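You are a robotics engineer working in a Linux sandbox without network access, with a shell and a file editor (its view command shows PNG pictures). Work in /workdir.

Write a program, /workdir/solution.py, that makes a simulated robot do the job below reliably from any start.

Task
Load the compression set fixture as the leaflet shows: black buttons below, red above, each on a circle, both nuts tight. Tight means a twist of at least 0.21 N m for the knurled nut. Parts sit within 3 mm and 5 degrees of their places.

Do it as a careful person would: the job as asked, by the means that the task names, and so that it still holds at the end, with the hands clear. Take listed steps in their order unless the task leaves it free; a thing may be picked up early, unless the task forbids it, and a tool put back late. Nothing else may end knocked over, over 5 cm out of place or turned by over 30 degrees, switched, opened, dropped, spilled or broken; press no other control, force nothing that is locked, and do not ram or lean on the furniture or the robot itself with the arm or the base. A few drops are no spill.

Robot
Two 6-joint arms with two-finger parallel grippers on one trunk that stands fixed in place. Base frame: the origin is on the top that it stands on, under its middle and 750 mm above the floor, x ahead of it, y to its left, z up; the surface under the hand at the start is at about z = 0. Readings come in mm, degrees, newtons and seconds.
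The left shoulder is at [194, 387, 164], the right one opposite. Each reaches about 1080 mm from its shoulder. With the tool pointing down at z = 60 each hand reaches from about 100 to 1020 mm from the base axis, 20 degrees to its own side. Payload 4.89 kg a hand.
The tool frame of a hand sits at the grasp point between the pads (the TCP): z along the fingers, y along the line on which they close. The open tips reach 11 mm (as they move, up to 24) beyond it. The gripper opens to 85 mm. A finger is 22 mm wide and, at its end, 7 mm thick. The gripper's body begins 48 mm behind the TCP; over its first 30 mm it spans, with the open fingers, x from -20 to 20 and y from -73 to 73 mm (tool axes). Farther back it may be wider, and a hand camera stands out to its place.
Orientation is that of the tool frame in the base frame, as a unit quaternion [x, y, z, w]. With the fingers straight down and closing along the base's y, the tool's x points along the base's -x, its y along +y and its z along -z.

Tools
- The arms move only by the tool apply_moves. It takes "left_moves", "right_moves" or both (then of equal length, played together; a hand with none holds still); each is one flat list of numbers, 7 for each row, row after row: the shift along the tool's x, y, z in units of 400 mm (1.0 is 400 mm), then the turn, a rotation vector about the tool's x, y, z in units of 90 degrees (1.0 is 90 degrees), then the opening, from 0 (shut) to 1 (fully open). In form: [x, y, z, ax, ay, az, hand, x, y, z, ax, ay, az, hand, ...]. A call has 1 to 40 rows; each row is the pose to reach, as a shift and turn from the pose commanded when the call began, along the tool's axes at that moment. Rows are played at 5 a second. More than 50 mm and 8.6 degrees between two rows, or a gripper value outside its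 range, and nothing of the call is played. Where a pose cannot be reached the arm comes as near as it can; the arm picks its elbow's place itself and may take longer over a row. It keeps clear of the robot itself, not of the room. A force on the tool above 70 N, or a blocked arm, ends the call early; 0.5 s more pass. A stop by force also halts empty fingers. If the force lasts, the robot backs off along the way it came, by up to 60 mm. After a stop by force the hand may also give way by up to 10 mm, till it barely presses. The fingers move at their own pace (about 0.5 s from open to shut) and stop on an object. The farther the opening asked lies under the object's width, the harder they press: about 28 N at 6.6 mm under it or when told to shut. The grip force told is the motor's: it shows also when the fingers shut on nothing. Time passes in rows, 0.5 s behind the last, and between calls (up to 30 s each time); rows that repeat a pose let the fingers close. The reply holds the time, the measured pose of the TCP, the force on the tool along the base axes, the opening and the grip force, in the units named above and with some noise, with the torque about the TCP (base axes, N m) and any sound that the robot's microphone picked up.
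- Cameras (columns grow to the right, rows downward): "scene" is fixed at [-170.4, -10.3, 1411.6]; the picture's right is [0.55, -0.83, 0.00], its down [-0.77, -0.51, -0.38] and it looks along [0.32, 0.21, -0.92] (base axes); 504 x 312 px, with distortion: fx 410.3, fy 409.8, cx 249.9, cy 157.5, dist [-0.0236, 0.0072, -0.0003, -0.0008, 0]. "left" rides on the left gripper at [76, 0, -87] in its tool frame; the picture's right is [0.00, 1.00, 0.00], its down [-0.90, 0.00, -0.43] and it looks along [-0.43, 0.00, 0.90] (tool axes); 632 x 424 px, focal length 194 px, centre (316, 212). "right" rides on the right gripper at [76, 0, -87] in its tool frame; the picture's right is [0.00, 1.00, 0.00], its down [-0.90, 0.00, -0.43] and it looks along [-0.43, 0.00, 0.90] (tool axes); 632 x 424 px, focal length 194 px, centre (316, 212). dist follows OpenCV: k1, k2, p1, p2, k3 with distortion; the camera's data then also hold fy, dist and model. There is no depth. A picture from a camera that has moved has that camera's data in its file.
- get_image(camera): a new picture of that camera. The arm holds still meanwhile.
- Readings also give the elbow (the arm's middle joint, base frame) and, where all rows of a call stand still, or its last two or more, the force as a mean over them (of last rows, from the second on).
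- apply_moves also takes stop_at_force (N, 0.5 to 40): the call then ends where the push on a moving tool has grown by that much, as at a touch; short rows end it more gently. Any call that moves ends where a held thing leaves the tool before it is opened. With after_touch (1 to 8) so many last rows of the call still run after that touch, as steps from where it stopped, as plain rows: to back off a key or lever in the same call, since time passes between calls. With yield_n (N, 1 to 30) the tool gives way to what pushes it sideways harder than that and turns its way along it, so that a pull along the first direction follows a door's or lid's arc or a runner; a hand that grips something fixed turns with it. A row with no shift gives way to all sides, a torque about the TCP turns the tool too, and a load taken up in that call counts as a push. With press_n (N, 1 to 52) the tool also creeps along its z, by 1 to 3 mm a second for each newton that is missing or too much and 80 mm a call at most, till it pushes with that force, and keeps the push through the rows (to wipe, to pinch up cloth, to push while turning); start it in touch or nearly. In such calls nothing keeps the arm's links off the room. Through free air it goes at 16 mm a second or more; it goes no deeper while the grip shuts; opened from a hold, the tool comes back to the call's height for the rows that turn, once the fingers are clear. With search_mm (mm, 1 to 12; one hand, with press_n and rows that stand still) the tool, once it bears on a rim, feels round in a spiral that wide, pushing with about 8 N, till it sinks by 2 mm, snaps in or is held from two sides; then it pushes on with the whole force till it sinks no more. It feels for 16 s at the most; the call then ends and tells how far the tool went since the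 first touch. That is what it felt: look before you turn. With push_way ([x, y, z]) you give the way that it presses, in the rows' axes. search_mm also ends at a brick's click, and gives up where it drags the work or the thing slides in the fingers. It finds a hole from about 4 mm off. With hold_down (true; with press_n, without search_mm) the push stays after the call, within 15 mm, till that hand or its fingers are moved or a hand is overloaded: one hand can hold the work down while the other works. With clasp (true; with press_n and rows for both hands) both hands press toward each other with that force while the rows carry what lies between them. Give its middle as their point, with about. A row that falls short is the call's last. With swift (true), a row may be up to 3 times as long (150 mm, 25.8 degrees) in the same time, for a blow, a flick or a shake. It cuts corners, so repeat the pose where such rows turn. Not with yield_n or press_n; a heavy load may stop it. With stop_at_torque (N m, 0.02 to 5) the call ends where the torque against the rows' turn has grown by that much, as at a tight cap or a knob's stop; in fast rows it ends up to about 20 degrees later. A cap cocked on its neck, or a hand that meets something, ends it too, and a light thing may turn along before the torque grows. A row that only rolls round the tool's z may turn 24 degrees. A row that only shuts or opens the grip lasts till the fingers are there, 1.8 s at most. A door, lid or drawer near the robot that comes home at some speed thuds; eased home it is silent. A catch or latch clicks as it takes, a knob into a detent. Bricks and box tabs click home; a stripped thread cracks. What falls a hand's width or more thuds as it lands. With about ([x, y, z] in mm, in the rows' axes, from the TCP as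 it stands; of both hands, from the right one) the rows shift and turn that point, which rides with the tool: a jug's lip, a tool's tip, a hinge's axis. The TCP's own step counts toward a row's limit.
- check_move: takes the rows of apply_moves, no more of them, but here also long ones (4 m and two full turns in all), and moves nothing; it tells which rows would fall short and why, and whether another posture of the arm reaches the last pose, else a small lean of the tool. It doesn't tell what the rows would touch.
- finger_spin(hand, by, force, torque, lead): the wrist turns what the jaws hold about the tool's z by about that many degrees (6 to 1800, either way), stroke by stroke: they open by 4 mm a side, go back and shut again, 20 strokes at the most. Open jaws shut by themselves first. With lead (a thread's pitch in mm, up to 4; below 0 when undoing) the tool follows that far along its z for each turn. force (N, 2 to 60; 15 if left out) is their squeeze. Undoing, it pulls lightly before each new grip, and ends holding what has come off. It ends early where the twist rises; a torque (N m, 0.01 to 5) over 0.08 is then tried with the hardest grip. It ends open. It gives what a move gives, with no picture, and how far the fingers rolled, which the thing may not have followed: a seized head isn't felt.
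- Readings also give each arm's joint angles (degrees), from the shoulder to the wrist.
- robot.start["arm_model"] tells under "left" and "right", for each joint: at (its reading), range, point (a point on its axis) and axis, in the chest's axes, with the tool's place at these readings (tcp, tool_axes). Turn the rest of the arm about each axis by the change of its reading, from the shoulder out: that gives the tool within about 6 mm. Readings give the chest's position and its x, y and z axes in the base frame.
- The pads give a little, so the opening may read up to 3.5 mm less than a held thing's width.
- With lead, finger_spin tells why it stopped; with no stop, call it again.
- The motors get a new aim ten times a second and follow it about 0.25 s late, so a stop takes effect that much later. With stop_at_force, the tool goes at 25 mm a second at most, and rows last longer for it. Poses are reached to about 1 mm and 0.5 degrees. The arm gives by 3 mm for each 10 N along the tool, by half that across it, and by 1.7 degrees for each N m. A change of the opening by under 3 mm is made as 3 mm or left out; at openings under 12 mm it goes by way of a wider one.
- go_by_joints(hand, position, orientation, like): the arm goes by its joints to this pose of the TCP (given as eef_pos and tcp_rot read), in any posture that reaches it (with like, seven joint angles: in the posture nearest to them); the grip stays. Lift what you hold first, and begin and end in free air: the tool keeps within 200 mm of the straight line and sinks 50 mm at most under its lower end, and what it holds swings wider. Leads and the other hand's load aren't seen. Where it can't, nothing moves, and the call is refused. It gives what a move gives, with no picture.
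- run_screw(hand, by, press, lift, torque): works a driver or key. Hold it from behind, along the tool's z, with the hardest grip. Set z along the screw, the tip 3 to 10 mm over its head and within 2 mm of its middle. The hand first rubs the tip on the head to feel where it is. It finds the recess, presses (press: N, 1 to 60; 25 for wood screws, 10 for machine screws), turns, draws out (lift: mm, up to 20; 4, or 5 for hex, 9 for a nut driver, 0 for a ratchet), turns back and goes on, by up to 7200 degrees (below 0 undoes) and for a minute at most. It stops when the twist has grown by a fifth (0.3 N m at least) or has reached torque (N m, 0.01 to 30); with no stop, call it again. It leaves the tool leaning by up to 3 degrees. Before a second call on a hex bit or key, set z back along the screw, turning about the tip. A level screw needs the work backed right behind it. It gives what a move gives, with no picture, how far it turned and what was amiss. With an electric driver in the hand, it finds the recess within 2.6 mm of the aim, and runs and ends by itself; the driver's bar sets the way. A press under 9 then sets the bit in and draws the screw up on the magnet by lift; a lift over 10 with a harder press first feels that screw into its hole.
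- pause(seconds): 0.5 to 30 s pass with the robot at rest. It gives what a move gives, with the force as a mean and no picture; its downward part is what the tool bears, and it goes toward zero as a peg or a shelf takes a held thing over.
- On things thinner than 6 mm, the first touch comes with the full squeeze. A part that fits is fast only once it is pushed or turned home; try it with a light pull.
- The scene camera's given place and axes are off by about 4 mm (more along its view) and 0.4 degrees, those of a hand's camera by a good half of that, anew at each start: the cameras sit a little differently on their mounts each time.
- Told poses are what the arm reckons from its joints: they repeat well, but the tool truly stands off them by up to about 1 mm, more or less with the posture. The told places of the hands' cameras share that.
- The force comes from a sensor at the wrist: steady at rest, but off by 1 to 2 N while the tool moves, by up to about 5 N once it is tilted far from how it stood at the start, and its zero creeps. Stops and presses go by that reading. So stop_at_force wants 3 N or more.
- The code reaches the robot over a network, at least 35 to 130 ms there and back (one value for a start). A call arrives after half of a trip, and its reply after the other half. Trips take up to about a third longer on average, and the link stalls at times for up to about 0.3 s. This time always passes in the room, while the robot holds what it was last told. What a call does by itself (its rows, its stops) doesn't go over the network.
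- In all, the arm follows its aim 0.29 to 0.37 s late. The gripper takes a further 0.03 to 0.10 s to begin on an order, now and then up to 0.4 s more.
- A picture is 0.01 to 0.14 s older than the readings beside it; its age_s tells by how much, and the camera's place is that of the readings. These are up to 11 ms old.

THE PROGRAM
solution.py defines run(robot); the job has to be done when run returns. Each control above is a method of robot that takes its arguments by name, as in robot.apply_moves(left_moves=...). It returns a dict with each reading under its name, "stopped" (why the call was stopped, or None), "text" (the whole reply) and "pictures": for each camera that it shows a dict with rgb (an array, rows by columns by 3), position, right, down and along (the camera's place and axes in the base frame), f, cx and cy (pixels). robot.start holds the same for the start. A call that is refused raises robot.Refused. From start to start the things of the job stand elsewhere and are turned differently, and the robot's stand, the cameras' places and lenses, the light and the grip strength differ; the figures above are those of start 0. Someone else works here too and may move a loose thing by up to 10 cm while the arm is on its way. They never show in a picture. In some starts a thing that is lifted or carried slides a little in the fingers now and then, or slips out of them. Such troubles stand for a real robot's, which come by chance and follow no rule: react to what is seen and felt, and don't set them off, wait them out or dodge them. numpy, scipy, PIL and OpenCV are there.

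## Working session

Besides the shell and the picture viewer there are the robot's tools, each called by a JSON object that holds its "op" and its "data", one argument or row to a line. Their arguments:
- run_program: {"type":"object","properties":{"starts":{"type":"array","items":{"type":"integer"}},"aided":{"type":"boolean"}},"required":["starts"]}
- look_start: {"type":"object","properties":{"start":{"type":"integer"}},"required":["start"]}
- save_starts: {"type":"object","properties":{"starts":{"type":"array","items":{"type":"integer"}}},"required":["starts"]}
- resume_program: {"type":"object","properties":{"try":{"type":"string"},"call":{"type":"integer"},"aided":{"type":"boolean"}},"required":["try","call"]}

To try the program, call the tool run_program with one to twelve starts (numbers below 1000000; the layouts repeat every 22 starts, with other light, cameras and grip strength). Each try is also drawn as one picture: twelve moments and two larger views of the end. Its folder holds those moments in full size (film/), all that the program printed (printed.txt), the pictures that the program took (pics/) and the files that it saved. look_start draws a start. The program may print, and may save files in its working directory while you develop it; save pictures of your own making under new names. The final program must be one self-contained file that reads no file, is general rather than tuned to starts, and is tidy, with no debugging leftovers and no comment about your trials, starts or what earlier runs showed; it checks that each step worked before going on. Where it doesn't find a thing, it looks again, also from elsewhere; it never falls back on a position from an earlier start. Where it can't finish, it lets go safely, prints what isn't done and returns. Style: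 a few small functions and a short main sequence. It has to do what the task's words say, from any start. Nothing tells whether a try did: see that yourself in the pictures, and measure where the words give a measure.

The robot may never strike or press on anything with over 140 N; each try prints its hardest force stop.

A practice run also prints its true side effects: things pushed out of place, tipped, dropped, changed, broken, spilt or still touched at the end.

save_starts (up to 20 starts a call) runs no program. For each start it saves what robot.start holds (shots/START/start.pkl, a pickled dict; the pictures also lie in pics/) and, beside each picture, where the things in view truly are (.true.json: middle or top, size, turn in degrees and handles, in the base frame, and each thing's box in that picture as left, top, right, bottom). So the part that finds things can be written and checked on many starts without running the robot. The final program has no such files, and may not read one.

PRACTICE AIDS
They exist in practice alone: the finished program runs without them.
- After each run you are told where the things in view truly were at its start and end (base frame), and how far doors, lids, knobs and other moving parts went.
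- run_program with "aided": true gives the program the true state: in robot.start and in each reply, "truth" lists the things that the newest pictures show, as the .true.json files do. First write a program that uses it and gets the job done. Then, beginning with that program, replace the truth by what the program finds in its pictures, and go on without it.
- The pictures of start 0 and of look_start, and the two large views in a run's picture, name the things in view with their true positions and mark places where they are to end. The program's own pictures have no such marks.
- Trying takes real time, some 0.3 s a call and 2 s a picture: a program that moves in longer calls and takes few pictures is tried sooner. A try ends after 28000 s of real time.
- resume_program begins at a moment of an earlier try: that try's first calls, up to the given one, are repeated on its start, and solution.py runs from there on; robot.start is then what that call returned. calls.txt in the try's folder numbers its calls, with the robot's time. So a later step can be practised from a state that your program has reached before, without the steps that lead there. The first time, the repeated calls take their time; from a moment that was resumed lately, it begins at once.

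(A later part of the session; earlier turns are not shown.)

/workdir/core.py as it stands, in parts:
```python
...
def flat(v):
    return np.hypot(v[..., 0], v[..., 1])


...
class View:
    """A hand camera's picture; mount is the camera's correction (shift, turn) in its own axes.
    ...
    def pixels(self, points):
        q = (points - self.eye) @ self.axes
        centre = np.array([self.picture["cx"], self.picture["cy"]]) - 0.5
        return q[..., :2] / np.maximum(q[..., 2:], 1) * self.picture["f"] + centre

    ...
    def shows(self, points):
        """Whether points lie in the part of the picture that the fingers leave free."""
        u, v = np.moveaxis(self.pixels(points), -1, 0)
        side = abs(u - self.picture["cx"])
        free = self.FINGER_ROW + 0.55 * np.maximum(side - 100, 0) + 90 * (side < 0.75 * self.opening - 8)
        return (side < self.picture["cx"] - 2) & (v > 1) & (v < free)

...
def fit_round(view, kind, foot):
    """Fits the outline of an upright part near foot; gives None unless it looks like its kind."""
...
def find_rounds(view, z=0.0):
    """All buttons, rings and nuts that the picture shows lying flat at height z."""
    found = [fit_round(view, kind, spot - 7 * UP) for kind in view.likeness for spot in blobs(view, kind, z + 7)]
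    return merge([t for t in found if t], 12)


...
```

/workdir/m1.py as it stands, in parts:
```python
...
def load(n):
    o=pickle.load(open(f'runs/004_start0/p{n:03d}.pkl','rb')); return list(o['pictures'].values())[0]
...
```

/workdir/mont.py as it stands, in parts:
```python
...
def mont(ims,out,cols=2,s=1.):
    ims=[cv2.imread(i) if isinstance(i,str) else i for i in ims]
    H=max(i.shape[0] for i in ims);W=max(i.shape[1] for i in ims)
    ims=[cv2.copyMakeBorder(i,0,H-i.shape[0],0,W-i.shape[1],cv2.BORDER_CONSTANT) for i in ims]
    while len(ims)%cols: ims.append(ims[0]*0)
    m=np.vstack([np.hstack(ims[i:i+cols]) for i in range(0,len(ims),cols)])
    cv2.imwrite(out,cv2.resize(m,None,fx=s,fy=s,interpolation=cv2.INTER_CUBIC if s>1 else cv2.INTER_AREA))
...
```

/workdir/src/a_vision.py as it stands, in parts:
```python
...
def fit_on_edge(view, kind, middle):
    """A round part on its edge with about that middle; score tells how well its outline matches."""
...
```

```bash
cd /workdir && cat src/a_vision.py
```

```text
"""Loads the compression set fixture: rings, black buttons, platen, rings, red buttons, platen, nuts.

Lengths are in mm and angles in degrees, in the base frame unless a comment says otherwise.
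"""
from collections import Counter
from contextlib import suppress
from dataclasses import dataclass, replace
from functools import cache, partial
from itertools import chain, combinations, islice, product

import cv2
import numpy as np
from scipy import ndimage
from scipy.spatial.transform import Rotation

# ---------------------------------------------------------------- the kit

# Tubes and shells belong to the neighbouring kit; they are known so as not to pass for rings and nuts.
WIDTH = {"ring": 24.0, "black": 29.0, "red": 29.0, "nut": 32.0, "platen": 50.0, "base": 80.0,
         "stud": 10.0, "rest": 96.0, "tube": 19.0, "shell": 36.0}
HEIGHT = {"ring": 9.4, "black": 12.5, "red": 12.5, "nut": 18.0, "platen": 8.0, "base": 17.0,
          "stud": 68.0, "rest": 14.0, "tube": 24.0, "shell": 24.0}
LENGTH = {"platen": 188.0, "base": 200.0, "rest": 112.0}
BUTTONS = ("black", "red")
UPRIGHT, ON_EDGE, TURNED_OVER = 0, 90, 180
KNURL = (6.0, 17.0)  # from where to where a nut has its full width
CIRCLES, CIRCLE_RADIUS = (-40.0, 0.0, 40.0), 16.15
STUDS, PITCH = (-76.0, 76.0), 1.5
LEAFLET_WIDTH, LEAFLET_DEPTH, LEAFLET_HEIGHT, LEAFLET_SLOPE = 420.0, 193.0, 265.0, 63.0
UP = np.array([0.0, 0.0, 1.0])


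@dataclass(eq=False)
class Thing:
    """A part, given by the middle of its underside; a leaflet, by the middle of its front edge."""
    kind: str
    foot: np.ndarray
    yaw: float = 0.0
    score: float = 1.0
    tilt: int = UPRIGHT  # on its edge, a round part has its axis along yaw

    @property
    def height(self):
        return (WIDTH if self.tilt == ON_EDGE else HEIGHT)[self.kind]

    @property
    def top(self):
        return self.foot + self.height * UP

    @property
    def oblong(self):
        return self.kind in LENGTH or self.tilt == ON_EDGE

    def moved(self, shift):
        return replace(self, foot=self.foot + shift)


def direction(yaw):
    a = np.radians(yaw)
    return np.stack([np.cos(a), np.sin(a), 0 * a], -1)


def bearing(v):
    return np.degrees(np.arctan2(v[..., 1], v[..., 0]))


def wrap(angle, period=360):
    return (angle + period / 2) % period - period / 2


def flat(v):
    return np.hypot(v[..., 0], v[..., 1])


def turn(rotvec):
    return Rotation.from_rotvec(rotvec, degrees=True).as_matrix()


def outside(*gaps):
    """Distance to a body, from the gaps to its faces."""
    return np.linalg.norm(np.maximum(gaps, 0), axis=0) + np.minimum(np.max(gaps, 0), 0)


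# ---------------------------------------------------------------- pictures

class View:
    """A hand camera's picture; mount is the camera's correction (shift, turn) in its own axes.

    The camera's place is reckoned from the TCP, so that what it sees shares the arm's own error.
    """
    FINGER_ROW, FROM_TCP = 228, np.array([0.0, -31.2, -111.2])

    def __init__(self, picture, tcp, opening, mount):
        self.picture, self.tcp, self.opening = picture, tcp, opening
        self.remount(mount)
        r, g, b = np.moveaxis(picture["rgb"].astype(np.float32) + 12, -1, 0)
        table = [np.median(c[:self.FINGER_ROW]) for c in (r, g, r / g, g / b)]
        self.grey = (r + g + b) / (3 * table[1])
        self.yellow = np.log(g / b / table[3])
        redness = np.log(r / g / table[2])
        dark = np.clip(1.6 * (0.85 - r / table[0]), 0, 1) * np.clip(2 - 5 * np.maximum(redness, self.yellow), 0, 1)
        brass = np.clip(2.2 * self.yellow, 0, 1) * np.clip(2.5 - 6 * redness, 0, 1)
        self.likeness = {"black": dark, "nut": dark, "shell": dark, "ring": brass, "tube": brass,
                         "red": np.clip(1.4 * redness, 0, 1)}

    def remount(self, mount):
        axes = np.column_stack([self.picture[k] for k in ("right", "down", "along")])
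        self.eye = self.tcp + axes @ (self.FROM_TCP + mount[:3])
        self.axes = axes @ turn(mount[3:])

    def pixels(self, points):
        q = (points - self.eye) @ self.axes
        centre = np.array([self.picture["cx"], self.picture["cy"]]) - 0.5
        return q[..., :2] / np.maximum(q[..., 2:], 1) * self.picture["f"] + centre

    def sample(self, image, points):
        uv = self.pixels(points)
        return ndimage.map_coordinates(image, [uv[..., 1], uv[..., 0]], order=1, mode="nearest")

    def shows(self, points):
        """Whether points lie in the part of the picture that the fingers leave free."""
        u, v = np.moveaxis(self.pixels(points), -1, 0)
        side = abs(u - self.picture["cx"])
        free = self.FINGER_ROW + 0.55 * np.maximum(side - 100, 0) + 90 * (side < 0.75 * self.opening - 8)
        return (side < self.picture["cx"] - 2) & (v > 1) & (v < free)

    def grid(self, z, step):
        """A level grid of points under the camera."""
        half = 1.3 * max(self.eye[2] - z, 150)
        span = np.arange(-half, half, step)
        x, y = np.meshgrid(self.eye[0] + span, self.eye[1] + span, indexing="ij")
        return np.stack([x, y, np.full_like(x, z)], -1)

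    def pixel_size(self, point):
        return np.linalg.norm(point - self.eye) / self.picture["f"]


def peaks(score, size, least):
    found = np.argwhere((score == ndimage.maximum_filter(score, size)) & (score > least))
    return sorted(map(tuple, found), key=lambda at: -score[at])


def trace(view, image, points, normals, reach, line=False, axis=UP):
    """Looks along the normals for a falling edge or a dark line.

    Gives each offset, its contrast, and how the offset changes with a shift of its point.
    """
    steps = np.linspace(-reach, reach, 41)
    pitch, pixel = steps[1] - steps[0], view.pixel_size(points.mean(0))
    profile = view.sample(image, points[:, None] + steps[:, None] * normals[:, None])
    sigma = 0.7 * pixel / pitch
    response = ndimage.gaussian_filter1d(profile - profile.mean(1, keepdims=True), sigma,
                                         order=2 if line else 1, mode="nearest")
    response *= sigma ** 2 / profile.mean(1, keepdims=True) if line else -sigma
    best = response[:, 1:-1].argmax(1) + 1
    low, mid, high = (response[np.arange(len(best)), best + k] for k in (-1, 0, 1))
    offset = steps[best] + pitch * np.clip(0.5 * (high - low) / np.maximum(2 * mid - low - high, 1e-9), -1, 1)
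    slope = np.cross(np.cross(axis, normals), points - view.eye)
    return offset, mid, slope / np.sum(slope * normals, 1, keepdims=True)


def robust_solve(rows, values, spread, noise, prior=0.0):
    """Least squares that ignores outliers; the unknowns are expected within spread of prior."""
    x = np.zeros(rows.shape[1])
    stiffness = (noise / np.asarray(spread, float)) ** 2
    for scale in (8, 4, 2, 1, 1, 1):
        weighted = rows.T / (1 + ((rows @ x - values) / (scale * noise)) ** 2) ** 2
        x = np.linalg.solve(weighted @ rows + np.diag(stiffness), weighted @ values + stiffness * prior)
    return x, np.abs(rows @ x - values)


def merge(things, distance):
    """Joins sightings of the same thing: the best one gives the place, and their scores add up."""
    joined = []
    for thing in sorted(things, key=lambda t: -t.score):
        twin = next((t for t in joined if t.kind == thing.kind and flat(t.foot - thing.foot) < distance), None)
        if twin:
            twin.score += thing.score
        else:
            joined.append(thing)
    return [t for t in joined if not any(o.score > t.score and flat(o.foot - t.foot) < distance for o in joined)]


# ---------------------------------------------------------------- round parts

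def fit_round(view, kind, foot):
    """Fits the outline of an upright part near foot; gives None unless it looks like its kind."""
    normals = direction(np.arange(0, 360, 7.5))
    pixel = view.pixel_size(foot)
    radius = WIDTH[kind] / 2 - 0.4 * pixel  # the bright table bleeds over an edge
    low, high = KNURL if kind == "nut" else (0, HEIGHT[kind])
    for reach in (8, 4, 1.5 + 1.5 * pixel):
        points = foot + radius * normals
        points[:, 2] += np.where(np.sum((points - view.eye) * normals, 1) > 0, high, low)
        offset, contrast, _ = trace(view, view.likeness[kind], points, normals, reach)
        seen = (contrast > 0.025) & view.shows(points)
        x, miss = robust_solve(np.c_[normals[:, :2], np.ones(len(normals))][seen], offset[seen], [9, 9, 0.3], 0.5)
        foot = foot + [x[0], x[1], 0]
    support = np.sum(miss < 0.4 + 0.4 * pixel) / len(normals)
    thing = Thing(kind, foot, score=(support - 0.5) / pixel / (1 + x[2] ** 2))
    return judge_face(view, thing) if support > 0.68 and -1.25 < x[2] < 0.6 + 0.25 * pixel else None


def judge_face(view, thing):
    """The part, if it has a broad face as all of them do; buttons carry white lettering unless turned over."""
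    def face(image, radii):
        return view.sample(image, thing.top + np.array(radii)[:, None, None] * direction(np.arange(0, 360, 15)))

    rim = np.array([0.7, 0.8]) * WIDTH[thing.kind] / 2
    lettering = np.percentile(face(view.grey, [2, 4, 6, 8]), 85) - np.median(face(view.grey, rim))
    filled = np.percentile(face(view.likeness[thing.kind], rim), 30) > (0.3 if thing.kind in ("black", "nut") else 0.15)
    if thing.kind in BUTTONS and lettering < 0.15:
        thing.tilt = TURNED_OVER
    if thing.kind == "black" and lettering < 0.3:
        thing.score *= 0.4
    return thing if filled and (thing.kind != "nut" or lettering < 0.3) else None


def blobs(view, kind, z):
    """Points at height z where the picture shows a spot of about the kind's colour and size."""
    step = 2.0
    grid = view.grid(z, step)
    plan, sigma = view.sample(view.likeness[kind], grid), WIDTH[kind] / 3.5 / step
    blob = ndimage.gaussian_filter(plan, sigma) - ndimage.gaussian_filter(plan, 1.6 * sigma)
    return [grid[at] for at in peaks(blob * view.shows(grid), 7, 0.03 if kind == "ring" else 0.08)[:30]]


def find_rounds(view, z=0.0):
    """All buttons, rings and nuts that the picture shows lying flat at height z."""
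    found = [fit_round(view, kind, spot - 7 * UP) for kind in view.likeness for spot in blobs(view, kind, z + 7)]
    return merge([t for t in found if t], 12)


def fit_on_edge(view, kind, middle):
    """A round part on its edge with about that middle; score tells how well its outline matches."""
    window = np.moveaxis(np.mgrid[-34:35, -34:35, 0:1], 0, -1)[:, :, 0]
    plan = view.sample(view.likeness[kind], middle + window).astype(np.float32)
    sight = (middle - view.eye) / np.linalg.norm(middle - view.eye)
    rays, fits = window[8:-8, 8:-8] + np.linspace(-24, 24, 25)[:, None, None, None] * sight, []
    for yaw in range(0, 180, 5):
        along, across, up = np.moveaxis(rays @ turn(yaw * UP), -1, 0)
        miss = outside(abs(along) - HEIGHT[kind] / 2, np.hypot(across, up) - WIDTH[kind] / 2).min(0)
        match = cv2.matchTemplate(plan, np.clip(0.3 - miss / 2, 0, 1).astype(np.float32), cv2.TM_CCOEFF_NORMED)
        shift = np.array(np.unravel_index(match.argmax(), match.shape)) - 8
        fits.append(Thing(kind, np.r_[middle[:2] + shift, 0], yaw, match.max(), ON_EDGE))
    return max(fits, key=lambda fit: fit.score)


def creep(view, button):
    """How far a button between two plates stands from its place, by the dark arc of its near side."""
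    normals = direction(bearing(view.eye - button.foot) + np.arange(-85, 86, 5))
    darkness, shift = -np.log(view.picture["rgb"][..., 1] + 12.0), np.zeros(3)
    for reach in (6, 4, 3):
        points = button.foot + shift + WIDTH[button.kind] / 2 * normals
        offset, _, _ = trace(view, darkness, points, normals, reach)
        shift[:2] += robust_solve(normals[:, :2], offset, [9, 9], 0.5)[0]
    return shift


# ---------------------------------------------------------------- base and platens

def trace_circles(view, middle, axes, reach):
    """Measures the three printed circles against a plate's pose: points, offsets, slopes."""
    normals = np.tile(direction(np.arange(0, 360, 6)), (3, 1)) @ axes.T
    points = middle + np.repeat(CIRCLES, 60)[:, None] * axes[:, 0] + CIRCLE_RADIUS * normals
    offset, contrast, slope = trace(view, view.grey, points, normals, reach, line=True, axis=axes[:, 2])
    seen = contrast > 0.008
    return points[seen], offset[seen], slope[seen]


def rigid_rows(points, slope, pivot):
    return np.c_[slope, np.radians(np.cross(points - pivot, slope))]


def fit_circles(view, middle, axes, lift=0.01, lean=0.001, reaches=(3.5, 2.5, 2.5)):
    """Refines a plate's pose; lift and lean are how freely it may rise and tilt. Also gives the share seen."""
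    for reach in reaches:
        points, offset, slope = trace_circles(view, middle, axes, reach)
        x, miss = robust_solve(rigid_rows(points, slope, middle), offset, [5, 5, lift, lean, lean, 5], 0.3)
        middle, axes = middle + x[:3], turn(x[3:]) @ axes
    return middle, axes, np.sum(miss < 0.45 * view.pixel_size(middle)) / 180


def side_contrast(view, middle, axes, kind):
    """How clearly a plate's two long edges show where they would be for that kind."""
    along = middle + np.linspace(-90, 90, 37)[:, None] * axes[:, 0]
    total = 0
    for side in (-axes[:, 1], axes[:, 1]):
        inner, outer = (along + (WIDTH[kind] / 2 + d) * side for d in (-2, 2))
        total += np.median(sum(abs(view.sample(i, inner) - view.sample(i, outer)) for i in (view.grey, view.yellow)))
    return total


def find_plates(view, z=20.0):
    """The bare base and platens with their tops near height z, by their rows of three circles."""
    grid = view.grid(z, 1.0)
    plan = np.log(view.sample(view.grey, grid))
    lines = np.clip(cv2.morphologyEx(cv2.GaussianBlur(plan, (0, 0), 0.7), cv2.MORPH_BLACKHAT, np.ones((6, 6))), 0, 0.1)
    gap = np.abs(np.hypot(*np.mgrid[-22:23, -22:23]) - CIRCLE_RADIUS)
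    on, off = gap < 1.2, (gap > 3) & (gap < 5.5)
    score = cv2.filter2D(lines, -1, on / on.sum() - off / off.sum()) * view.shows(grid)
    centres = np.array([grid[at] for at in peaks(score, 21, 0.02)[:30]]).reshape(-1, 3)
    found = []
    for i, j in np.argwhere(np.triu(np.abs(flat(centres[:, None] - centres) - 2 * CIRCLES[2]) < 5)):
        middle, axes = (centres[i] + centres[j]) / 2, turn(bearing(centres[j] - centres[i]) * UP)
        middle, axes, support = fit_circles(view, middle, axes, lift=5, lean=2)
        if support > 0.77 and axes[2, 2] > 0.985:  # the platen that is drawn on the leaflet slopes
            kind = max(("base", "platen"), key=lambda k: side_contrast(view, middle, axes, k))
            trust = support / view.pixel_size(middle)
            found.append(Thing(kind, middle - HEIGHT[kind] * UP, bearing(axes[:, 0]), trust))
    return merge(found, 25)


def adjust_camera(views, plate):
    """Solves for the camera's mount and a plate's place together, from pictures at several yaws."""
    mount, middle, yaw = np.zeros(6), plate.top, plate.yaw
    for reach in (7, 5, 3, 2.5, 2.5):
        rows, offsets = [], []
        for view in views:
            view.remount(mount)
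            points, offset, slope = trace_circles(view, middle, turn(yaw * UP), reach)
            camera = -rigid_rows(points, slope, view.eye) @ np.kron(np.eye(2), view.axes)
            rows.append(np.c_[camera, rigid_rows(points, slope, middle)[:, [0, 1, 5]]])
            offsets.append(offset)
        x, miss = robust_solve(np.vstack(rows), np.hstack(offsets), [0.7] * 3 + [0.1] * 3 + [9] * 3, 0.3,
                               np.r_[-mount, 0, 0, 0])
        mount, middle, yaw = mount + x[:6], middle + [x[6], x[7], 0], yaw + x[8]
    found = Thing(plate.kind, middle - HEIGHT[plate.kind] * UP, yaw)
    return (mount, found) if np.sum(miss < 0.45) > 90 * len(views) else None


# ---------------------------------------------------------------- the table

TABLE_STEP = 3.0
TABLE = np.stack(np.meshgrid(np.arange(0, 660, TABLE_STEP), np.arange(-600, 900, TABLE_STEP), [0.0],
                             indexing="ij"), -1)[:, :, 0]


def find_leaflets(views):
    """The standing leaflets, by the long straight edge where the yellowish table meets white card."""
    votes, count = 0, 0
    for view in views:
        near, far = TABLE - [7, 0, 0], TABLE + [4, 0, 0]
        paler = view.sample(view.yellow, near) - view.sample(view.yellow, far)
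        plain = (view.sample(view.grey, far) > 0.5) & (view.sample(view.yellow, near) < 0.2)
        shown = view.shows(far) & view.shows(near)
        votes, count = votes + shown * (np.clip(paler / 0.06, -1, 1) * plain - 0.4), count + shown
    edge = (votes / np.maximum(count, 1)).astype(np.float32)
    yaws = np.arange(-20, 20.1, 1.0)
    offsets = np.moveaxis(np.mgrid[-30:31, -75:76, 0:1], 0, -1)[:, :, 0] * TABLE_STEP
    scores = []
    for yaw in yaws:
        line = np.exp(-(offsets @ direction(yaw) / 4) ** 2) * (abs(offsets @ direction(yaw + 90)) < LEAFLET_WIDTH / 2)
        scores.append(cv2.filter2D(edge, -1, line / line.sum(), borderType=cv2.BORDER_CONSTANT))
    best, which = np.max(scores, 0), np.argmax(scores, 0)
    found = merge([Thing("leaflet", TABLE[at], yaws[which[at]], best[at]) for at in peaks(best, 31, 0.17)], 300)
    return [align_sides(views, leaflet) for leaflet in found]


def align_sides(views, leaflet):
    """Shifts a leaflet along its front edge to where its two sloping sides show."""
    across, slope = direction(leaflet.yaw + 90), np.radians(LEAFLET_SLOPE)
    rising = np.cos(slope) * direction(leaflet.yaw) + np.sin(slope) * UP
    shifts, total = np.arange(-60, 60.0), 0
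    for side in (-across, across):
        edge = leaflet.foot + LEAFLET_WIDTH / 2 * side + np.arange(5, 280, 8)[:, None] * rising
        edges = edge + shifts[:, None, None] * across
        for view in views:
            step = abs(view.sample(view.grey, edges + 2 * side) - view.sample(view.grey, edges - 2 * side))
            tint = view.sample(view.yellow, edges + 3 * side) - view.sample(view.yellow, edges - 3 * side)
            total += np.sum((np.minimum(step, 0.08) + np.clip(tint, -0.1, 0.1)) * view.shows(edge), 1)
    return Thing("leaflet", leaflet.foot + shifts[np.argmax(total)] * across, leaflet.yaw, leaflet.score)


def find_clutter(views, parts):
    """For each cell of the table, the distance to the nearest thing on it that is not one of parts."""
    least = np.full(TABLE.shape[:2], 2.0)
    for view in views:
        odd = view.sample(np.max(list(view.likeness.values()), 0), TABLE + 6 * UP)
        shown = view.shows(TABLE + 6 * UP) & (flat(TABLE - view.eye) < view.eye[2])
        least = np.where(shown, np.minimum(least, odd), least)
    taken = (least > 0.5) & (least < 2)
    for part in parts:
        taken &= flat(TABLE - part.foot) > WIDTH[part.kind] / 2 + 9
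    return ndimage.distance_transform_edt(~ndimage.binary_opening(taken, np.ones((2, 2)))) * TABLE_STEP
```

```bash
cd /workdir && cat mont.py; P=runs/047_start237/pics; python3 mont.py 3 0.66 $P/366_right.png $P/378_right.png $P/387_right.png $P/391_right.png $P/412_right.png $P/416_right.png $P/419_right.png $P/428_right.png $P/472_left.png; for f in $(ls $P/*.json | tail -62); do python3 -c "
import json,sys;d=json.load(open('$f'));print('$f'[-14:-5],[round(x) for x in d['position']],end=' | ')"; done
```

```text
import cv2,numpy as np,sys
def mont(ims,out,cols=2,s=1.):
    ims=[cv2.imread(i) if isinstance(i,str) else i for i in ims]
    H=max(i.shape[0] for i in ims);W=max(i.shape[1] for i in ims)
    ims=[cv2.copyMakeBorder(i,0,H-i.shape[0],0,W-i.shape[1],cv2.BORDER_CONSTANT) for i in ims]
    while len(ims)%cols: ims.append(ims[0]*0)
    m=np.vstack([np.hstack(ims[i:i+cols]) for i in range(0,len(ims),cols)])
    cv2.imwrite(out,cv2.resize(m,None,fx=s,fy=s,interpolation=cv2.INTER_CUBIC if s>1 else cv2.INTER_AREA))
if __name__=='__main__': mont(sys.argv[3:],'v/a.png',int(sys.argv[1]),float(sys.argv[2]))
344_right [280, -169, 207] | 348_right [340, -159, 208] | 352_right [293, -189, 208] | 355_right [285, -147, 208] | 359_right [285, -147, 257] | 363_right [284, -193, 207] | 366_right [334, -188, 208] | 370_right [289, -145, 208] | 373_right [290, -188, 208] | 378_right [334, -145, 207] | 387_right [282, -193, 206] | 388_right [282, -193, 206] | 391_right [343, -175, 208] | 396_right [299, -133, 207] | 399_right [299, -174, 207] | 403_right [343, -133, 208] | 408_right [212, -151, 176] | 412_right [324, -122, 207] | 416_right [293, -69, 208] | 419_right [281, -111, 208] | 422_right [300, -125, 207] | 425_right [277, -89, 207] | 428_right [277, -89, 257] | 429_right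 [277, -89, 257] | 432_right [343, -137, 208] | 437_right [357, -78, 208] | 440_right [322, -99, 208] | 444_right [380, -116, 207] | 448_right [323, -123, 208] | 451_right [335, -81, 207] | 454_right [454, 79, 418] | 458_right [274, 19, 308] | 461_right [113, 60, 307] | /469_left [249, -69, 197] | /472_left [295, -3, 206] | /481_left [250, -73, 192] | /482_left [250, -73, 192] | /485_left [294, -6, 206] | /489_left [260, 22, 191] | /492_left [291, -54, 205] | /496_left [334, -10, 206] | /499_left [292, -11, 206] | /508_left [259, 21, 192] | /509_left [260, 21, 192] | /512_left [291, -54, 206] | /516_left [334, -10, 206] | /519_left [292, -10, 206] | /523_left [287, -6, 206] | /526_left [291, -53, 206] | /530_left [335, -10, 206] | /534_left [291, -11, 205] | /542_left [286, -5, 205] | /543_left [286, -5, 205] | /546_left [304, -68, 205] | /550_left [348, -24, 205] | /553_left [306, -23, 206] | /557_left [284, -72, 205] | /560_left [289, -121, 206] | /565_left [333, -77, 205] | /568_left [289, -77, 206] | /576_left [285, -72, 205] | /580_left [233, -19, 174] | 
```

View /workdir/v/a.png

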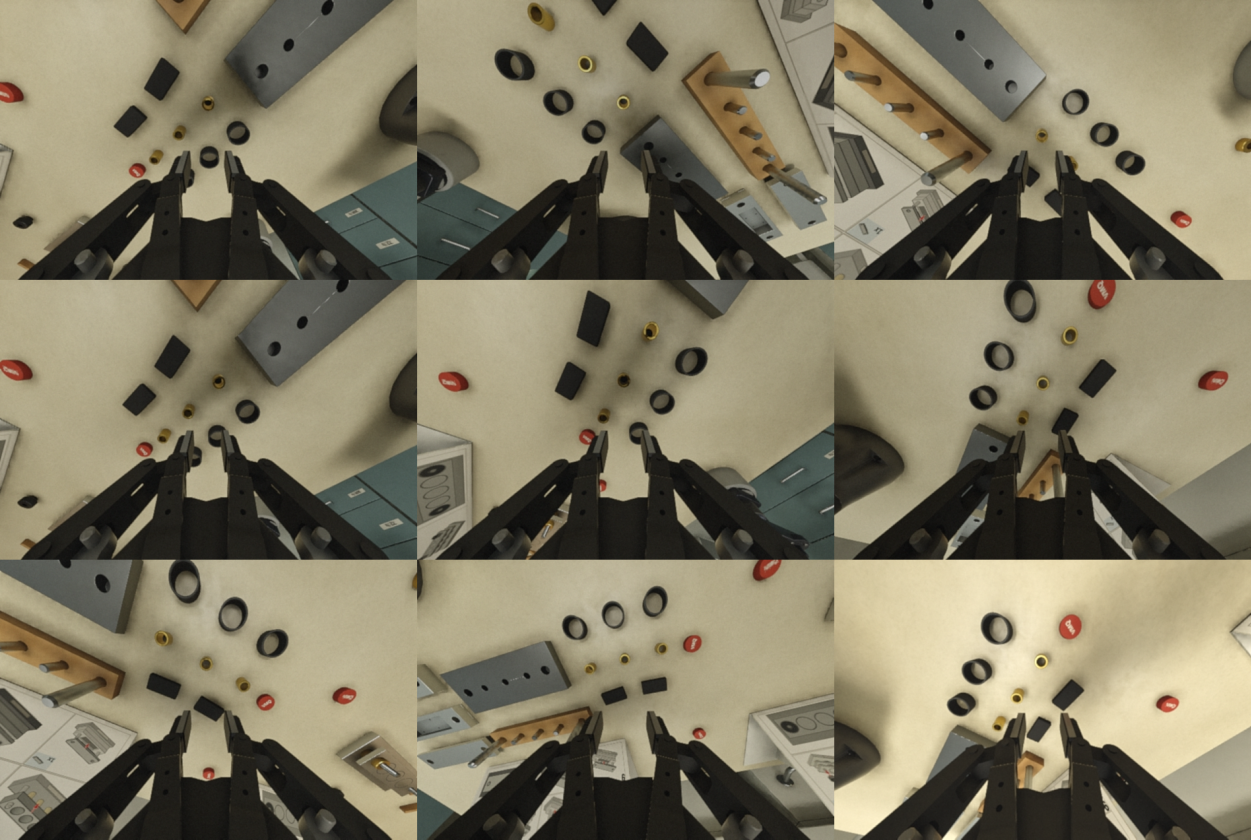

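```bash
cd /workdir && cat src/b_motion.py src/c_arm.py
```

```text
# ---------------------------------------------------------------- the arms' geometry

# A pose is the TCP's x, y, z and the tool's yaw, pitch and roll away from pointing straight down.
DOWN = np.diag([-1.0, 1.0, -1.0])
ARM_FOOT = {"left": np.array([60.0, 420.0, 0.0]), "right": np.array([60.0, -420.0, 0.0])}
INWARD = {"left": -1, "right": 1}
SHOULDER, UPPER_ARM, FOREARM, ARM_OFFSET, WRIST_LINK, WRIST_TO_TCP = 164, 425, 392, 134, 100, 242
LEAST_WRIST_RADIUS, LEAST_SPAN, LONGEST_SPAN = 211, 160, 811
FULLY_OPEN, JAW_PLAY, SQUEEZE, PAD_HALF_WIDTH, FINGER_THICKNESS = 85.0, 11.0, 8.0, 11.0, 7.0


def tool_axes(poses):
    return Rotation.from_euler("ZYX", poses[..., 3:], degrees=True).as_matrix() @ DOWN


def shifted(pose, shift):
    return np.r_[pose[:3] + shift, pose[3:]]


def backed_off(pose, distance):
    return shifted(pose, -distance * tool_axes(pose)[:, 2])


def fingertip(opening):
    """How far the fingers reach beyond the TCP; they swing on links 57 mm long."""
    return np.sqrt(57.15 ** 2 - (opening / 2 - 5.9) ** 2) - 32.95


def tip_corner(pose):
    """The lowest corner of the shut fingertips."""
    axes = tool_axes(pose)
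    return pose[:3] + axes @ np.r_[-np.sign(axes[2, :2]) * [PAD_HALF_WIDTH, FINGER_THICKNESS], fingertip(0)]


def on_tips(point, pose):
    """The pose, turned nearly as the given one, at which the shut fingers stand on the point by one corner."""
    pose = np.r_[point, pose[3:] + [0, 2, 2]]
    middle = point + fingertip(0) * tool_axes(pose)[:, 2]
    return shifted(pose, point - np.r_[middle[:2], tip_corner(pose)[2]])


def posture(hand, poses):
    """For rows of poses: spheres along the arm, its heading, its wrist's roll and its slack in reach."""
    axes = tool_axes(poses)
    wrist = poses[:, :3] - WRIST_TO_TCP * axes[:, :, 2]
    out = wrist - ARM_FOOT[hand]
    heading = bearing(out) - INWARD[hand] * np.degrees(np.arcsin(np.minimum(ARM_OFFSET / flat(out), 1)))
    ahead, left = direction(heading), direction(heading + 90)
    link = np.cross(axes[:, :, 2], left)
    link /= np.linalg.norm(link, axis=1, keepdims=True)
    roll = np.degrees(np.arctan2(np.sum(link * axes[:, :, 1], 1), -np.sum(link * axes[:, :, 0], 1)))
    aside, root = INWARD[hand] * ARM_OFFSET * left, ARM_FOOT[hand] + SHOULDER * UP
    knuckle = wrist - WRIST_LINK * link - aside
    span = np.linalg.norm(knuckle - root, axis=1)
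    rise = np.arctan2(knuckle[:, 2] - SHOULDER, np.sum((knuckle - root) * ahead, 1)) + np.arccos(
        np.clip((UPPER_ARM ** 2 + span ** 2 - FOREARM ** 2) / (2 * UPPER_ARM * span), -1, 1))
    elbow = root + UPPER_ARM * (np.cos(rise)[:, None] * ahead + np.sin(rise)[:, None] * UP)
    links = [(root + aside, elbow + aside, 62, 7), (root + aside, root + aside, 88, 1),
             (elbow, knuckle, 50, 8), (knuckle + aside, wrist, 55, 3)]
    spheres = np.concatenate([np.insert(np.linspace(a, b, n, axis=1), 3, r, 2) for a, b, r, n in links], 1)
    return spheres, heading, -roll, np.min([flat(out) - LEAST_WRIST_RADIUS, span - LEAST_SPAN, LONGEST_SPAN - span], 0)


def unwound(hand, pose):
    """The same pose with the yaw that the wrist's limited roll gives it."""
    _, heading, roll, _ = posture(hand, pose[None])
    return np.r_[pose[:3], heading + roll + wrap(pose[3] - heading - roll), pose[4:]]


def pose_of(hand, position, axes):
    return unwound(hand, np.r_[position, Rotation.from_matrix(axes @ DOWN).as_euler("ZYX", degrees=True)])


def raised(hand, pose, height):
    """The pose lifted to the height, and drawn in where the arm would not reach so far up there."""
    pose, out = np.r_[pose[:2], max(height, pose[2]), pose[3:]], pose[:3] - ARM_FOOT[hand]
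    short = max(5 - posture(hand, pose[None])[3][0], 0) * (flat(out) > 600)
    return shifted(pose, -1.5 * short * direction(bearing(out)))


def hand_spheres(opening):
    """The gripper and its camera as rows of x, y, z and radius, in the tool frame."""
    tip, half = fingertip(opening), opening / 2
    finger = [(x, half + 4, tip - z, 4) for x in (-7, 0, 7) for z in (4, 12, 20, 28)]
    finger += [(0, half + 14, tip - 42, 15), (0, half / 2 + 30, -48, 18), (0, half / 5 + 45, -66, 21), (0, 15, -70, 22)]
    body = [(0, 0, -100, 42), (0, 0, -140, 45), (0, 0, -190, 45), (45, 0, -120, 28), (80, 0, -95, 32)]
    return np.vstack([finger, np.array(finger) * [1, -1, 1, 1], body])


def carried(poses, spheres):
    """Spheres of the tool frame at each of the poses."""
    centres = poses[:, None, :3] + spheres[:, :3] @ np.swapaxes(tool_axes(poses), 1, 2)
    return np.concatenate([centres, np.broadcast_to(spheres[:, 3:], centres.shape[:2] + (1,))], 2)


def straight(start, goal, step=42.0):
    change = goal - start
    count = np.ceil(max(np.linalg.norm(change[:3]) / step, np.linalg.norm(change[3:]) / 7, 1))
    return np.linspace(start, goal, int(count) + 1)[1:]


def screwing(pose, axis, angle, step=8.4):
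    """A path from the pose on that turns clockwise about an upright axis and follows a nut down its stud."""
    return np.array([np.r_[axis + turn(-by * UP) @ (pose[:3] - axis) - PITCH * by / 360 * UP, pose[3] - by, pose[4:]]
                     for by in np.linspace(0, angle, int(np.ceil(abs(angle) / step)) + 1)])


def with_margin(stops):
    """The same poses a few mm aside, on each side in turn."""
    return [np.array([shifted(stop, 5 * direction(side)) for stop in stops]) for side in range(0, 360, 90)]


def arc(hand, start, goal):
    """A path that bends round the arm's own foot."""
    def polar(pose):
        return np.r_[bearing(pose[:3] - ARM_FOOT[hand]), flat(pose[:3] - ARM_FOOT[hand]), pose[2:]]

    a, b = polar(start), polar(goal)
    length = np.linalg.norm((b - a)[:3] * [np.radians(max(a[1], b[1])), 1, 1])
    steps = np.linspace(a, b, int(np.ceil(max(length / 42, np.linalg.norm((b - a)[3:]) / 7, 1))) + 1)[1:]
    return np.c_[(ARM_FOOT[hand] + steps[:, 1:2] * direction(steps[:, 0]))[:, :2], steps[:, 2:]]


# ---------------------------------------------------------------- obstacles

def distance_to(thing, points):
    along, across, up = np.moveaxis((points - thing.foot) @ turn(thing.yaw * UP), -1, 0)
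    if thing.kind == "leaflet":
        sin, cos = np.sin(np.radians(LEAFLET_SLOPE)), np.cos(np.radians(LEAFLET_SLOPE))
        slope = np.max([up * cos - along * sin, along - LEAFLET_DEPTH, up - LEAFLET_HEIGHT], 0)
        return outside(slope, abs(across) - LEAFLET_WIDTH / 2) - 8
    if thing.kind in LENGTH:
        return outside(abs(along) - LENGTH[thing.kind] / 2, abs(across) - WIDTH[thing.kind] / 2, up - thing.height)
    return outside(np.hypot(along, across) - WIDTH[thing.kind] / 2, up - thing.height)


def from_nearer_foot(thing):
    return min((thing.foot - foot for foot in ARM_FOOT.values()), key=flat)


def distance_to_trunk(points):
    """Distance to the arms' feet and the camera pole; close by, the robot's own check has the last word."""
    x, y, z = np.moveaxis(points, -1, 0)
    feet = np.hypot(x - 60, abs(y) - 420)
    return np.min([outside(feet - 87, z - 100), outside(feet - 72, z - 235),
                   outside(x - 66, -60 - x, abs(y) - 26, z - 78), np.hypot(x + 0.2 * z + 5, y) - 25], 0)


# ---------------------------------------------------------------- moving an arm

class Trouble(Exception):
    """A step that did not work."""


class Arm:
    """One arm with its latest readings, its camera and what it holds."""

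    def __init__(self, robot, hand):
        self.robot, self.hand = robot, hand
        self.opening, self.mount, self.parked = FULLY_OPEN, np.zeros(6), False
        self.held = self.held_foot = self.held_axes = None
        self.read(robot.start)

    def read(self, reply):
        self.axes = Rotation.from_quat(reply[f"{self.hand}_tcp_rot"]).as_matrix()
        self.pose = pose_of(self.hand, reply[f"{self.hand}_eef_pos"], self.axes)
        self.gap = reply[f"{self.hand}_opening"]
        self.force, self.torque = reply[f"{self.hand}_contact_force"], reply[f"{self.hand}_ft_torque"]
        return reply

    def twist_about(self, point):
        """The torque on the hand about the upright through the point, in N m."""
        return self.torque[2] + np.cross(self.pose[:3] - point, self.force)[2] / 1000

    def rows(self, path, openings=None):
        turns = Rotation.from_matrix(self.axes.T @ tool_axes(path)).as_rotvec(degrees=True)
        for before, this in zip(turns, turns[1:]):
            if np.linalg.norm(this - before) > 180:
                this -= 360 * this / np.linalg.norm(this)
        shifts = (path[:, :3] - self.pose[:3]) @ self.axes
        rows = np.c_[shifts / 400, turns / 90, np.broadcast_to(openings or self.opening, len(path)) / FULLY_OPEN]
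        return {f"{self.hand}_moves": rows.ravel().tolist()}

    def move(self, path, openings=None, **options):
        try:
            return self.read(self.robot.apply_moves(**self.rows(path, openings), **options))
        except self.robot.Refused as refusal:
            raise Trouble("the arm is not where it should be") from refusal

    def play(self, path, rest=2, **options):
        """Follows the path and rests at its end; tells whether it was stopped on the way."""
        path = np.vstack([path] + [path[-1]] * rest)
        for piece in np.array_split(path, -(-len(path) // 24)):
            stopped = self.move(piece, **options)["stopped"]
            if self.held and not -3.5 < self.gap - WIDTH[self.held.kind] < 2:
                kind, self.held = self.held.kind, None
                raise Trouble(f"a {kind} did not stay in the hand")
            if stopped:
                return True
        return False

    def go(self, goal, step=42.0, **options):
        return self.play(straight(self.pose, goal, step), **options)

    def can_follow(self, path, onward=()):
        """Asks the robot whether it reaches every pose without meeting itself."""
        some = path[np.unique(np.linspace(0, len(path) - 1, 28).round().astype(int))]
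        try:
            return "fall short" not in self.robot.check_move(**self.rows(np.vstack([some, *onward])))["text"]
        except self.robot.Refused:
            return False

    def look(self):
        picture = self.robot.get_image(camera=self.hand)["pictures"][self.hand]
        return View(picture, self.pose[:3], self.gap, self.mount)

    def set_jaws(self, opening):
        self.opening = opening
        self.play(self.pose[None], rest=3)

    def grip(self, part):
        """Shuts the jaws on the part and notes where in the hand it lies; the jaws centre it."""
        self.held = part
        self.set_jaws(WIDTH[part.kind] - SQUEEZE)
        self.held_foot = (part.foot - self.pose[:3]) @ self.axes * [1, 0, 1]
        self.held_axes = self.axes.T @ turn(part.yaw * UP)

    def foot_of_held(self):
        return self.pose[:3] + self.axes @ self.held_foot

    def release(self):
        self.held = None
        self.set_jaws(min(self.gap + JAW_PLAY, FULLY_OPEN))

    def stroke(self, path):
        """Grips a nut, takes it along the path, lets go and comes back."""
        openings = [self.opening] + [WIDTH["nut"] - SQUEEZE] * len(path) + [self.opening] * (len(path) + 1)
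        self.move(np.vstack([path[0], path, path[::-1], path[0]]), openings)
        if self.gap < WIDTH["nut"] + 2:
            raise Trouble("the hand was stopped while it turned a nut")

    def spheres(self):
        if self.held is None:
            return hand_spheres(self.opening)
        length, width = (size.get(self.held.kind, WIDTH[self.held.kind]) for size in (LENGTH, WIDTH))
        body = np.stack(np.meshgrid(np.linspace(4 - length / 2, length / 2 - 4, int(length // 12)),
                                    [4 - width / 2, 0, width / 2 - 4], [4]), -1).reshape(-1, 3)
        return np.vstack([hand_spheres(self.gap), np.insert(self.held_foot + body @ self.held_axes.T, 3, 4, 1)])
```

```bash
cd /workdir && cat > up.py <<'E'
# views from the pictures of any run folder (no harness needed)
import json,glob,cv2,numpy as np,os
import core
from core import *
np.set_printoptions(suppress=True,precision=2,linewidth=200)
def view(f,opening=44,mount=np.zeros(6),mod=core):
    d=json.load(open(f[:-4]+'.json')); d['rgb']=cv2.imread(f)[...,::-1].copy()
    axes=np.column_stack([d[k] for k in('right','down','along')])
    v=mod.View(d,np.array(d['position'])-axes@mod.View.FROM_TCP,opening,mount); v.name=os.path.basename(f)[:-4]; return v
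def files(run): return sorted([f for f in glob.glob(f'runs/{run}/pics/*.png') if 'scene' not in f and not os.path.basename(f).startswith('000')],key=lambda f:int(os.path.basename(f).split('_')[0]))
def s(t): return f"{t.kind}({t.foot[0]:.0f},{t.foot[1]:.0f})"+(f"T{t.tilt}y{t.yaw:.0f}" if t.tilt else '')+f"s{t.score:.2f}"
E
cat > t41.py <<'E'
from up import *
F=files('047_start237')
V=[view(f,85) for f in F[:8]]
for v in V: print(v.name,v.eye.round(),[s(t) for t in find_rounds(v) if t.kind in('ring','tube')])
for f in F:
    v=view(f,85)
    if v.shows(np.array([83,90,5.])) and flat(v.eye-[83,90,0])<v.eye[2]*1.2:
        t=fit_round(v,'ring',np.array([83,90,0.])); print(v.name,v.eye.round(),v.pixels(np.array([83,90,5.])),t and s(t))
E
python3 t41.py
```

```text
006_left [314. 451. 306.] ['ring(446,467)s0.29', 'ring(293,107)s0.20', 'ring(459,204)s0.17']
009_left [306. 621. 306.] ['ring(447,466)s0.20']
013_left [134. 595. 306.] ['ring(449,466)s0.19']
019_right [454.  80. 418.] ['ring(458,204)s0.20', 'tube(313,-163)s0.17', 'tube(313,-96)s0.33', 'ring(446,463)s0.15', 'ring(329,536)s0.09']
023_right [274.  20. 309.] ['ring(292,107)s0.26', 'tube(310,-163)s0.13', 'tube(310,-96)s0.12', 'ring(311,-31)s0.09']
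026_right [113.  60. 308.] ['ring(291,109)s0.18', 'tube(309,-29)s0.12']
030_right [123. 241. 307.] ['tube(85,95)s0.09']
033_right [294. 289. 308.] ['ring(293,111)s0.26', 'ring(457,206)s0.21', 'ring(444,464)s0.14', 'tube(311,-25)s0.10', 'tube(311,-91)s0.09']
026_right [113.  60. 308.] [338.35  94.17] None
030_right [123. 241. 307.] [201.49  84.99] None
304_right [113.  60. 307.] [339.14  93.22] None
461_right [113.  60. 307.] [337.61  93.96] None
469_left [249. -69. 197.] [606.03  55.4 ] ring(84,89)s0.25
```

```bash
cd /workdir && cat > t42.py <<'E'
from up import *
from mont import mont
P='runs/047_start237/pics/'
ims=[]
for n in ['026_right','030_right','304_right','461_right']:
    v=view(P+n+'.png',85); u,w=v.pixels(np.array([83,90,5.])).astype(int)
    ims.append(cv2.resize(v.picture['rgb'][w-30:w+30,u-30:u+30,::-1],None,fx=5,fy=5,interpolation=cv2.INTER_CUBIC))
for n in ['026_right','030_right','304_right','461_right']:
    v=view(P+n+'.png',85); u,w=v.pixels(np.array([83,90,5.])).astype(int)
    ims.append(cv2.resize(np.dstack([v.likeness['ring'][w-30:w+30,u-30:u+30]*255]*3).astype(np.uint8),None,fx=5,fy=5,interpolation=cv2.INTER_NEAREST))
mont(ims,'v/a.png',4)
E
python3 t42.py
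```

```text
(no output)
```

View /workdir/v/a.png

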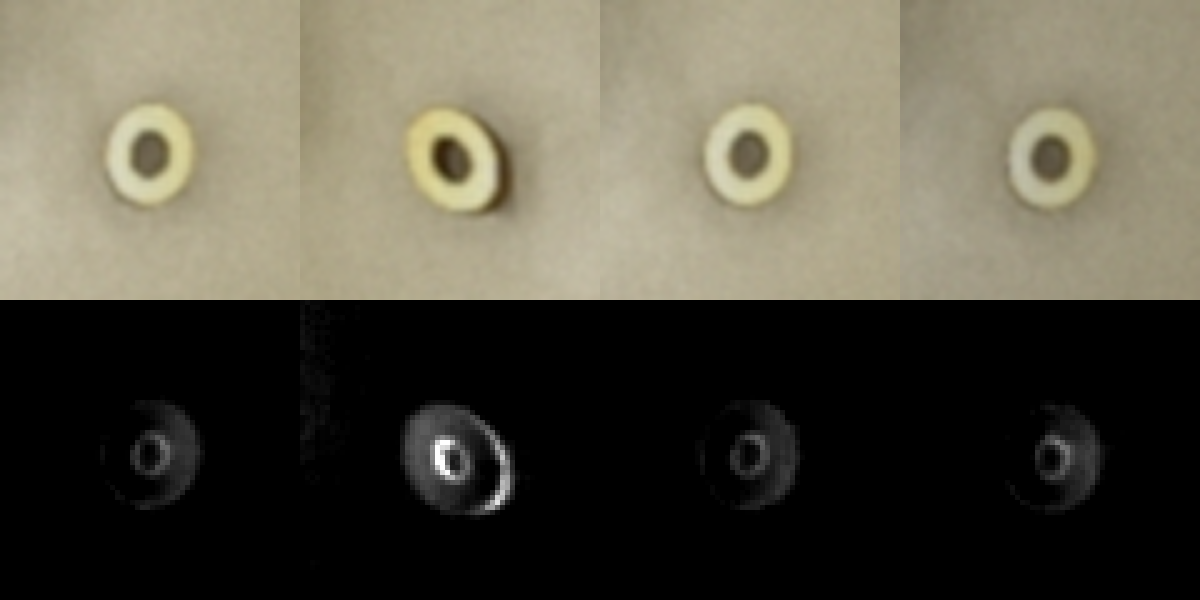

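```bash
cd /workdir; cat > t43.py <<'E'
from up import *
from mont import mont
ims=[]
for run,p,n in (('047_start239',[314,225,16.],14),('047_start241',[203,458,16.],22)):
    p=np.array(p); k=0
    for f in files(run)[-n:]:
        v=view(f,44)
        if v.shows(p):
            t=fit_on_edge(v,'nut',p); print(run,v.name,v.eye.round(),s(t),[s(x) for x in find_rounds(v) if flat(x.foot-p)<25])
            if k<3 or f==files(run)[-1]: ims.append(v.picture['rgb'][...,::-1]); k+=1
mont(ims[:8],'v/a.png',3,0.66)
E
python3 t43.py; tail -50 runs/047_start239/calls.txt | tr '\n' '|'; echo; tail -70 runs/047_start241/calls.txt | tr '\n' '|'
```

```text
047_start239 420_left [273. 342. 256.] nut(306,233)T90y50s0.32 []
047_start239 424_left [252. 214. 192.] nut(322,227)T90y5s0.08 []
047_start239 438_left [265. 317. 256.] nut(311,224)T90y0s0.64 []
047_start239 439_left [265. 317. 256.] nut(311,224)T90y0s0.64 []
047_start239 442_left [321. 259. 206.] nut(317,225)T90y160s0.90 []
047_start239 446_left [347. 315. 206.] nut(312,228)T90y155s0.88 []
047_start239 449_left [305. 299. 206.] nut(314,222)T90y165s0.70 []
047_start239 453_left [361. 273. 206.] nut(314,229)T90y155s0.91 []
047_start239 456_left [361. 274. 256.] nut(315,229)T90y155s0.91 []
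047_start239 460_left [361. 274. 256.] nut(315,230)T90y155s0.92 []
047_start239 463_left [361. 274. 256.] nut(315,230)T90y155s0.91 []
047_start239 466_left [361. 274. 256.] nut(315,230)T90y155s0.91 []
047_start239 469_left [361. 274. 256.] nut(315,230)T90y155s0.91 []
047_start239 472_left [361. 274. 257.] nut(314,229)T90y155s0.91 []
047_start241 361_left [259. 236. 206.] nut(195,450)T90y80s0.59 ['nut(192,445)s0.23']
047_start241 383_left [329. 431. 202.] nut(195,450)T90y160s0.84 ['nut(192,448)s0.31']
047_start241 395_left [258. 245. 206.] nut(195,450)T90y30s0.40 []
047_start241 448_right [300. 419. 176.] nut(195,450)T90y130s0.91 ['nut(191,449)s0.41']
047_start241 460_right [311. 415. 238.] nut(202,461)T90y90s0.94 []
047_start241 463_right [312. 415. 240.] nut(202,461)T90y90s0.94 []
047_start241 466_right [313. 416. 240.] nut(202,461)T90y90s0.94 []
047_start241 469_right [313. 416. 240.] nut(202,461)T90y90s0.94 []
047_start241 472_right [313. 416. 240.] nut(202,461)T90y90s0.94 []
047_start241 475_right [313. 416. 240.] nut(202,461)T90y90s0.94 []
047_start241 478_right [313. 416. 240.] nut(202,461)T90y90s0.94 []
381 635.5 s apply_moves|382 637.3 s apply_moves|383 639.0 s apply_moves|384 640.4 s apply_moves|385 642.7 s apply_moves|386 644.4 s apply_moves|387 646.0 s apply_moves|388 646.2 s check_move|389 647.7 s apply_moves|390 649.5 s apply_moves|391 650.8 s apply_moves|392 650.9 s get_image|393 651.6 s get_image|394 652.5 s check_move|395 656.7 s apply_moves|396 656.8 s get_image|397 657.4 s check_move|398 661.4 s apply_moves|399 665.1 s apply_moves|400 665.2 s get_image|401 665.8 s check_move|402 670.2 s apply_moves|403 670.3 s get_image|404 670.9 s check_move|405 674.9 s apply_moves|406 678.6 s apply_moves|407 678.7 s get_image|408 681.2 s apply_moves|409 682.7 s apply_moves|410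 682.9 s get_image|411 685.4 s apply_moves|412 686.7 s apply_moves|413 686.8 s get_image|414 689.4 s apply_moves|415 690.8 s apply_moves|416 690.9 s get_image|417 693.4 s apply_moves|418 694.8 s apply_moves|419 694.9 s get_image|420 697.5 s apply_moves|421 698.8 s apply_moves|422 698.9 s get_image|423 701.3 s apply_moves|424 702.6 s apply_moves|425 702.7 s get_image|426 705.1 s apply_moves|427 706.4 s apply_moves|428 706.7 s check_move|429 711.4 s apply_moves|430 716.0 s apply_moves|
367 561.5 s apply_moves|368 563.8 s apply_moves|369 565.4 s apply_moves|370 567.1 s apply_moves|371 568.3 s apply_moves|372 570.6 s apply_moves|373 572.3 s apply_moves|374 573.7 s apply_moves|375 573.9 s check_move|376 578.4 s apply_moves|377 578.5 s get_image|378 578.8 s check_move|379 582.8 s apply_moves|380 582.9 s get_image|381 583.2 s check_move|382 586.5 s apply_moves|383 586.5 s check_move|384 586.6 s check_move|385 586.6 s check_move|386 586.7 s check_move|387 588.1 s apply_moves|388 591.9 s apply_moves|389 593.3 s apply_moves|390 598.2 s apply_moves|391 599.9 s apply_moves|392 601.3 s apply_moves|393 602.8 s apply_moves|394 602.8 s get_image|395 604.7 s check_move|396 609.9 s apply_moves|397 614.7 s apply_moves|398 614.9 s check_move|399 615.1 s check_move|400 618.8 s apply_moves|401 622.5 s apply_moves|402 622.5 s get_image|403 624.2 s apply_moves|404 626.4 s apply_moves|405 628.1 s apply_moves|406 629.8 s apply_moves|407 631.0 s apply_moves|408 633.3 s apply_moves|409 634.9 s apply_moves|410 636.0 s apply_moves|411 637.5 s apply_moves|412 639.0 s apply_moves|413 639.0 s get_image|414 641.7 s apply_moves|415 643.0 s apply_moves|416 643.0 s get_image|417 645.7 s apply_moves|418 647.0 s apply_moves|419 647.0 s get_image|420 649.6 s apply_moves|421 650.9 s apply_moves|422 651.0 s get_image|423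 653.6 s apply_moves|424 654.9 s apply_moves|425 655.0 s get_image|426 657.6 s apply_moves|427 658.9 s apply_moves|428 659.0 s get_image|429 661.5 s apply_moves|430 662.8 s apply_moves|431 662.8 s get_image|432 665.2 s apply_moves|433 666.5 s apply_moves|434 666.7 s check_move|435 670.4 s apply_moves|436 673.8 s apply_moves|
```

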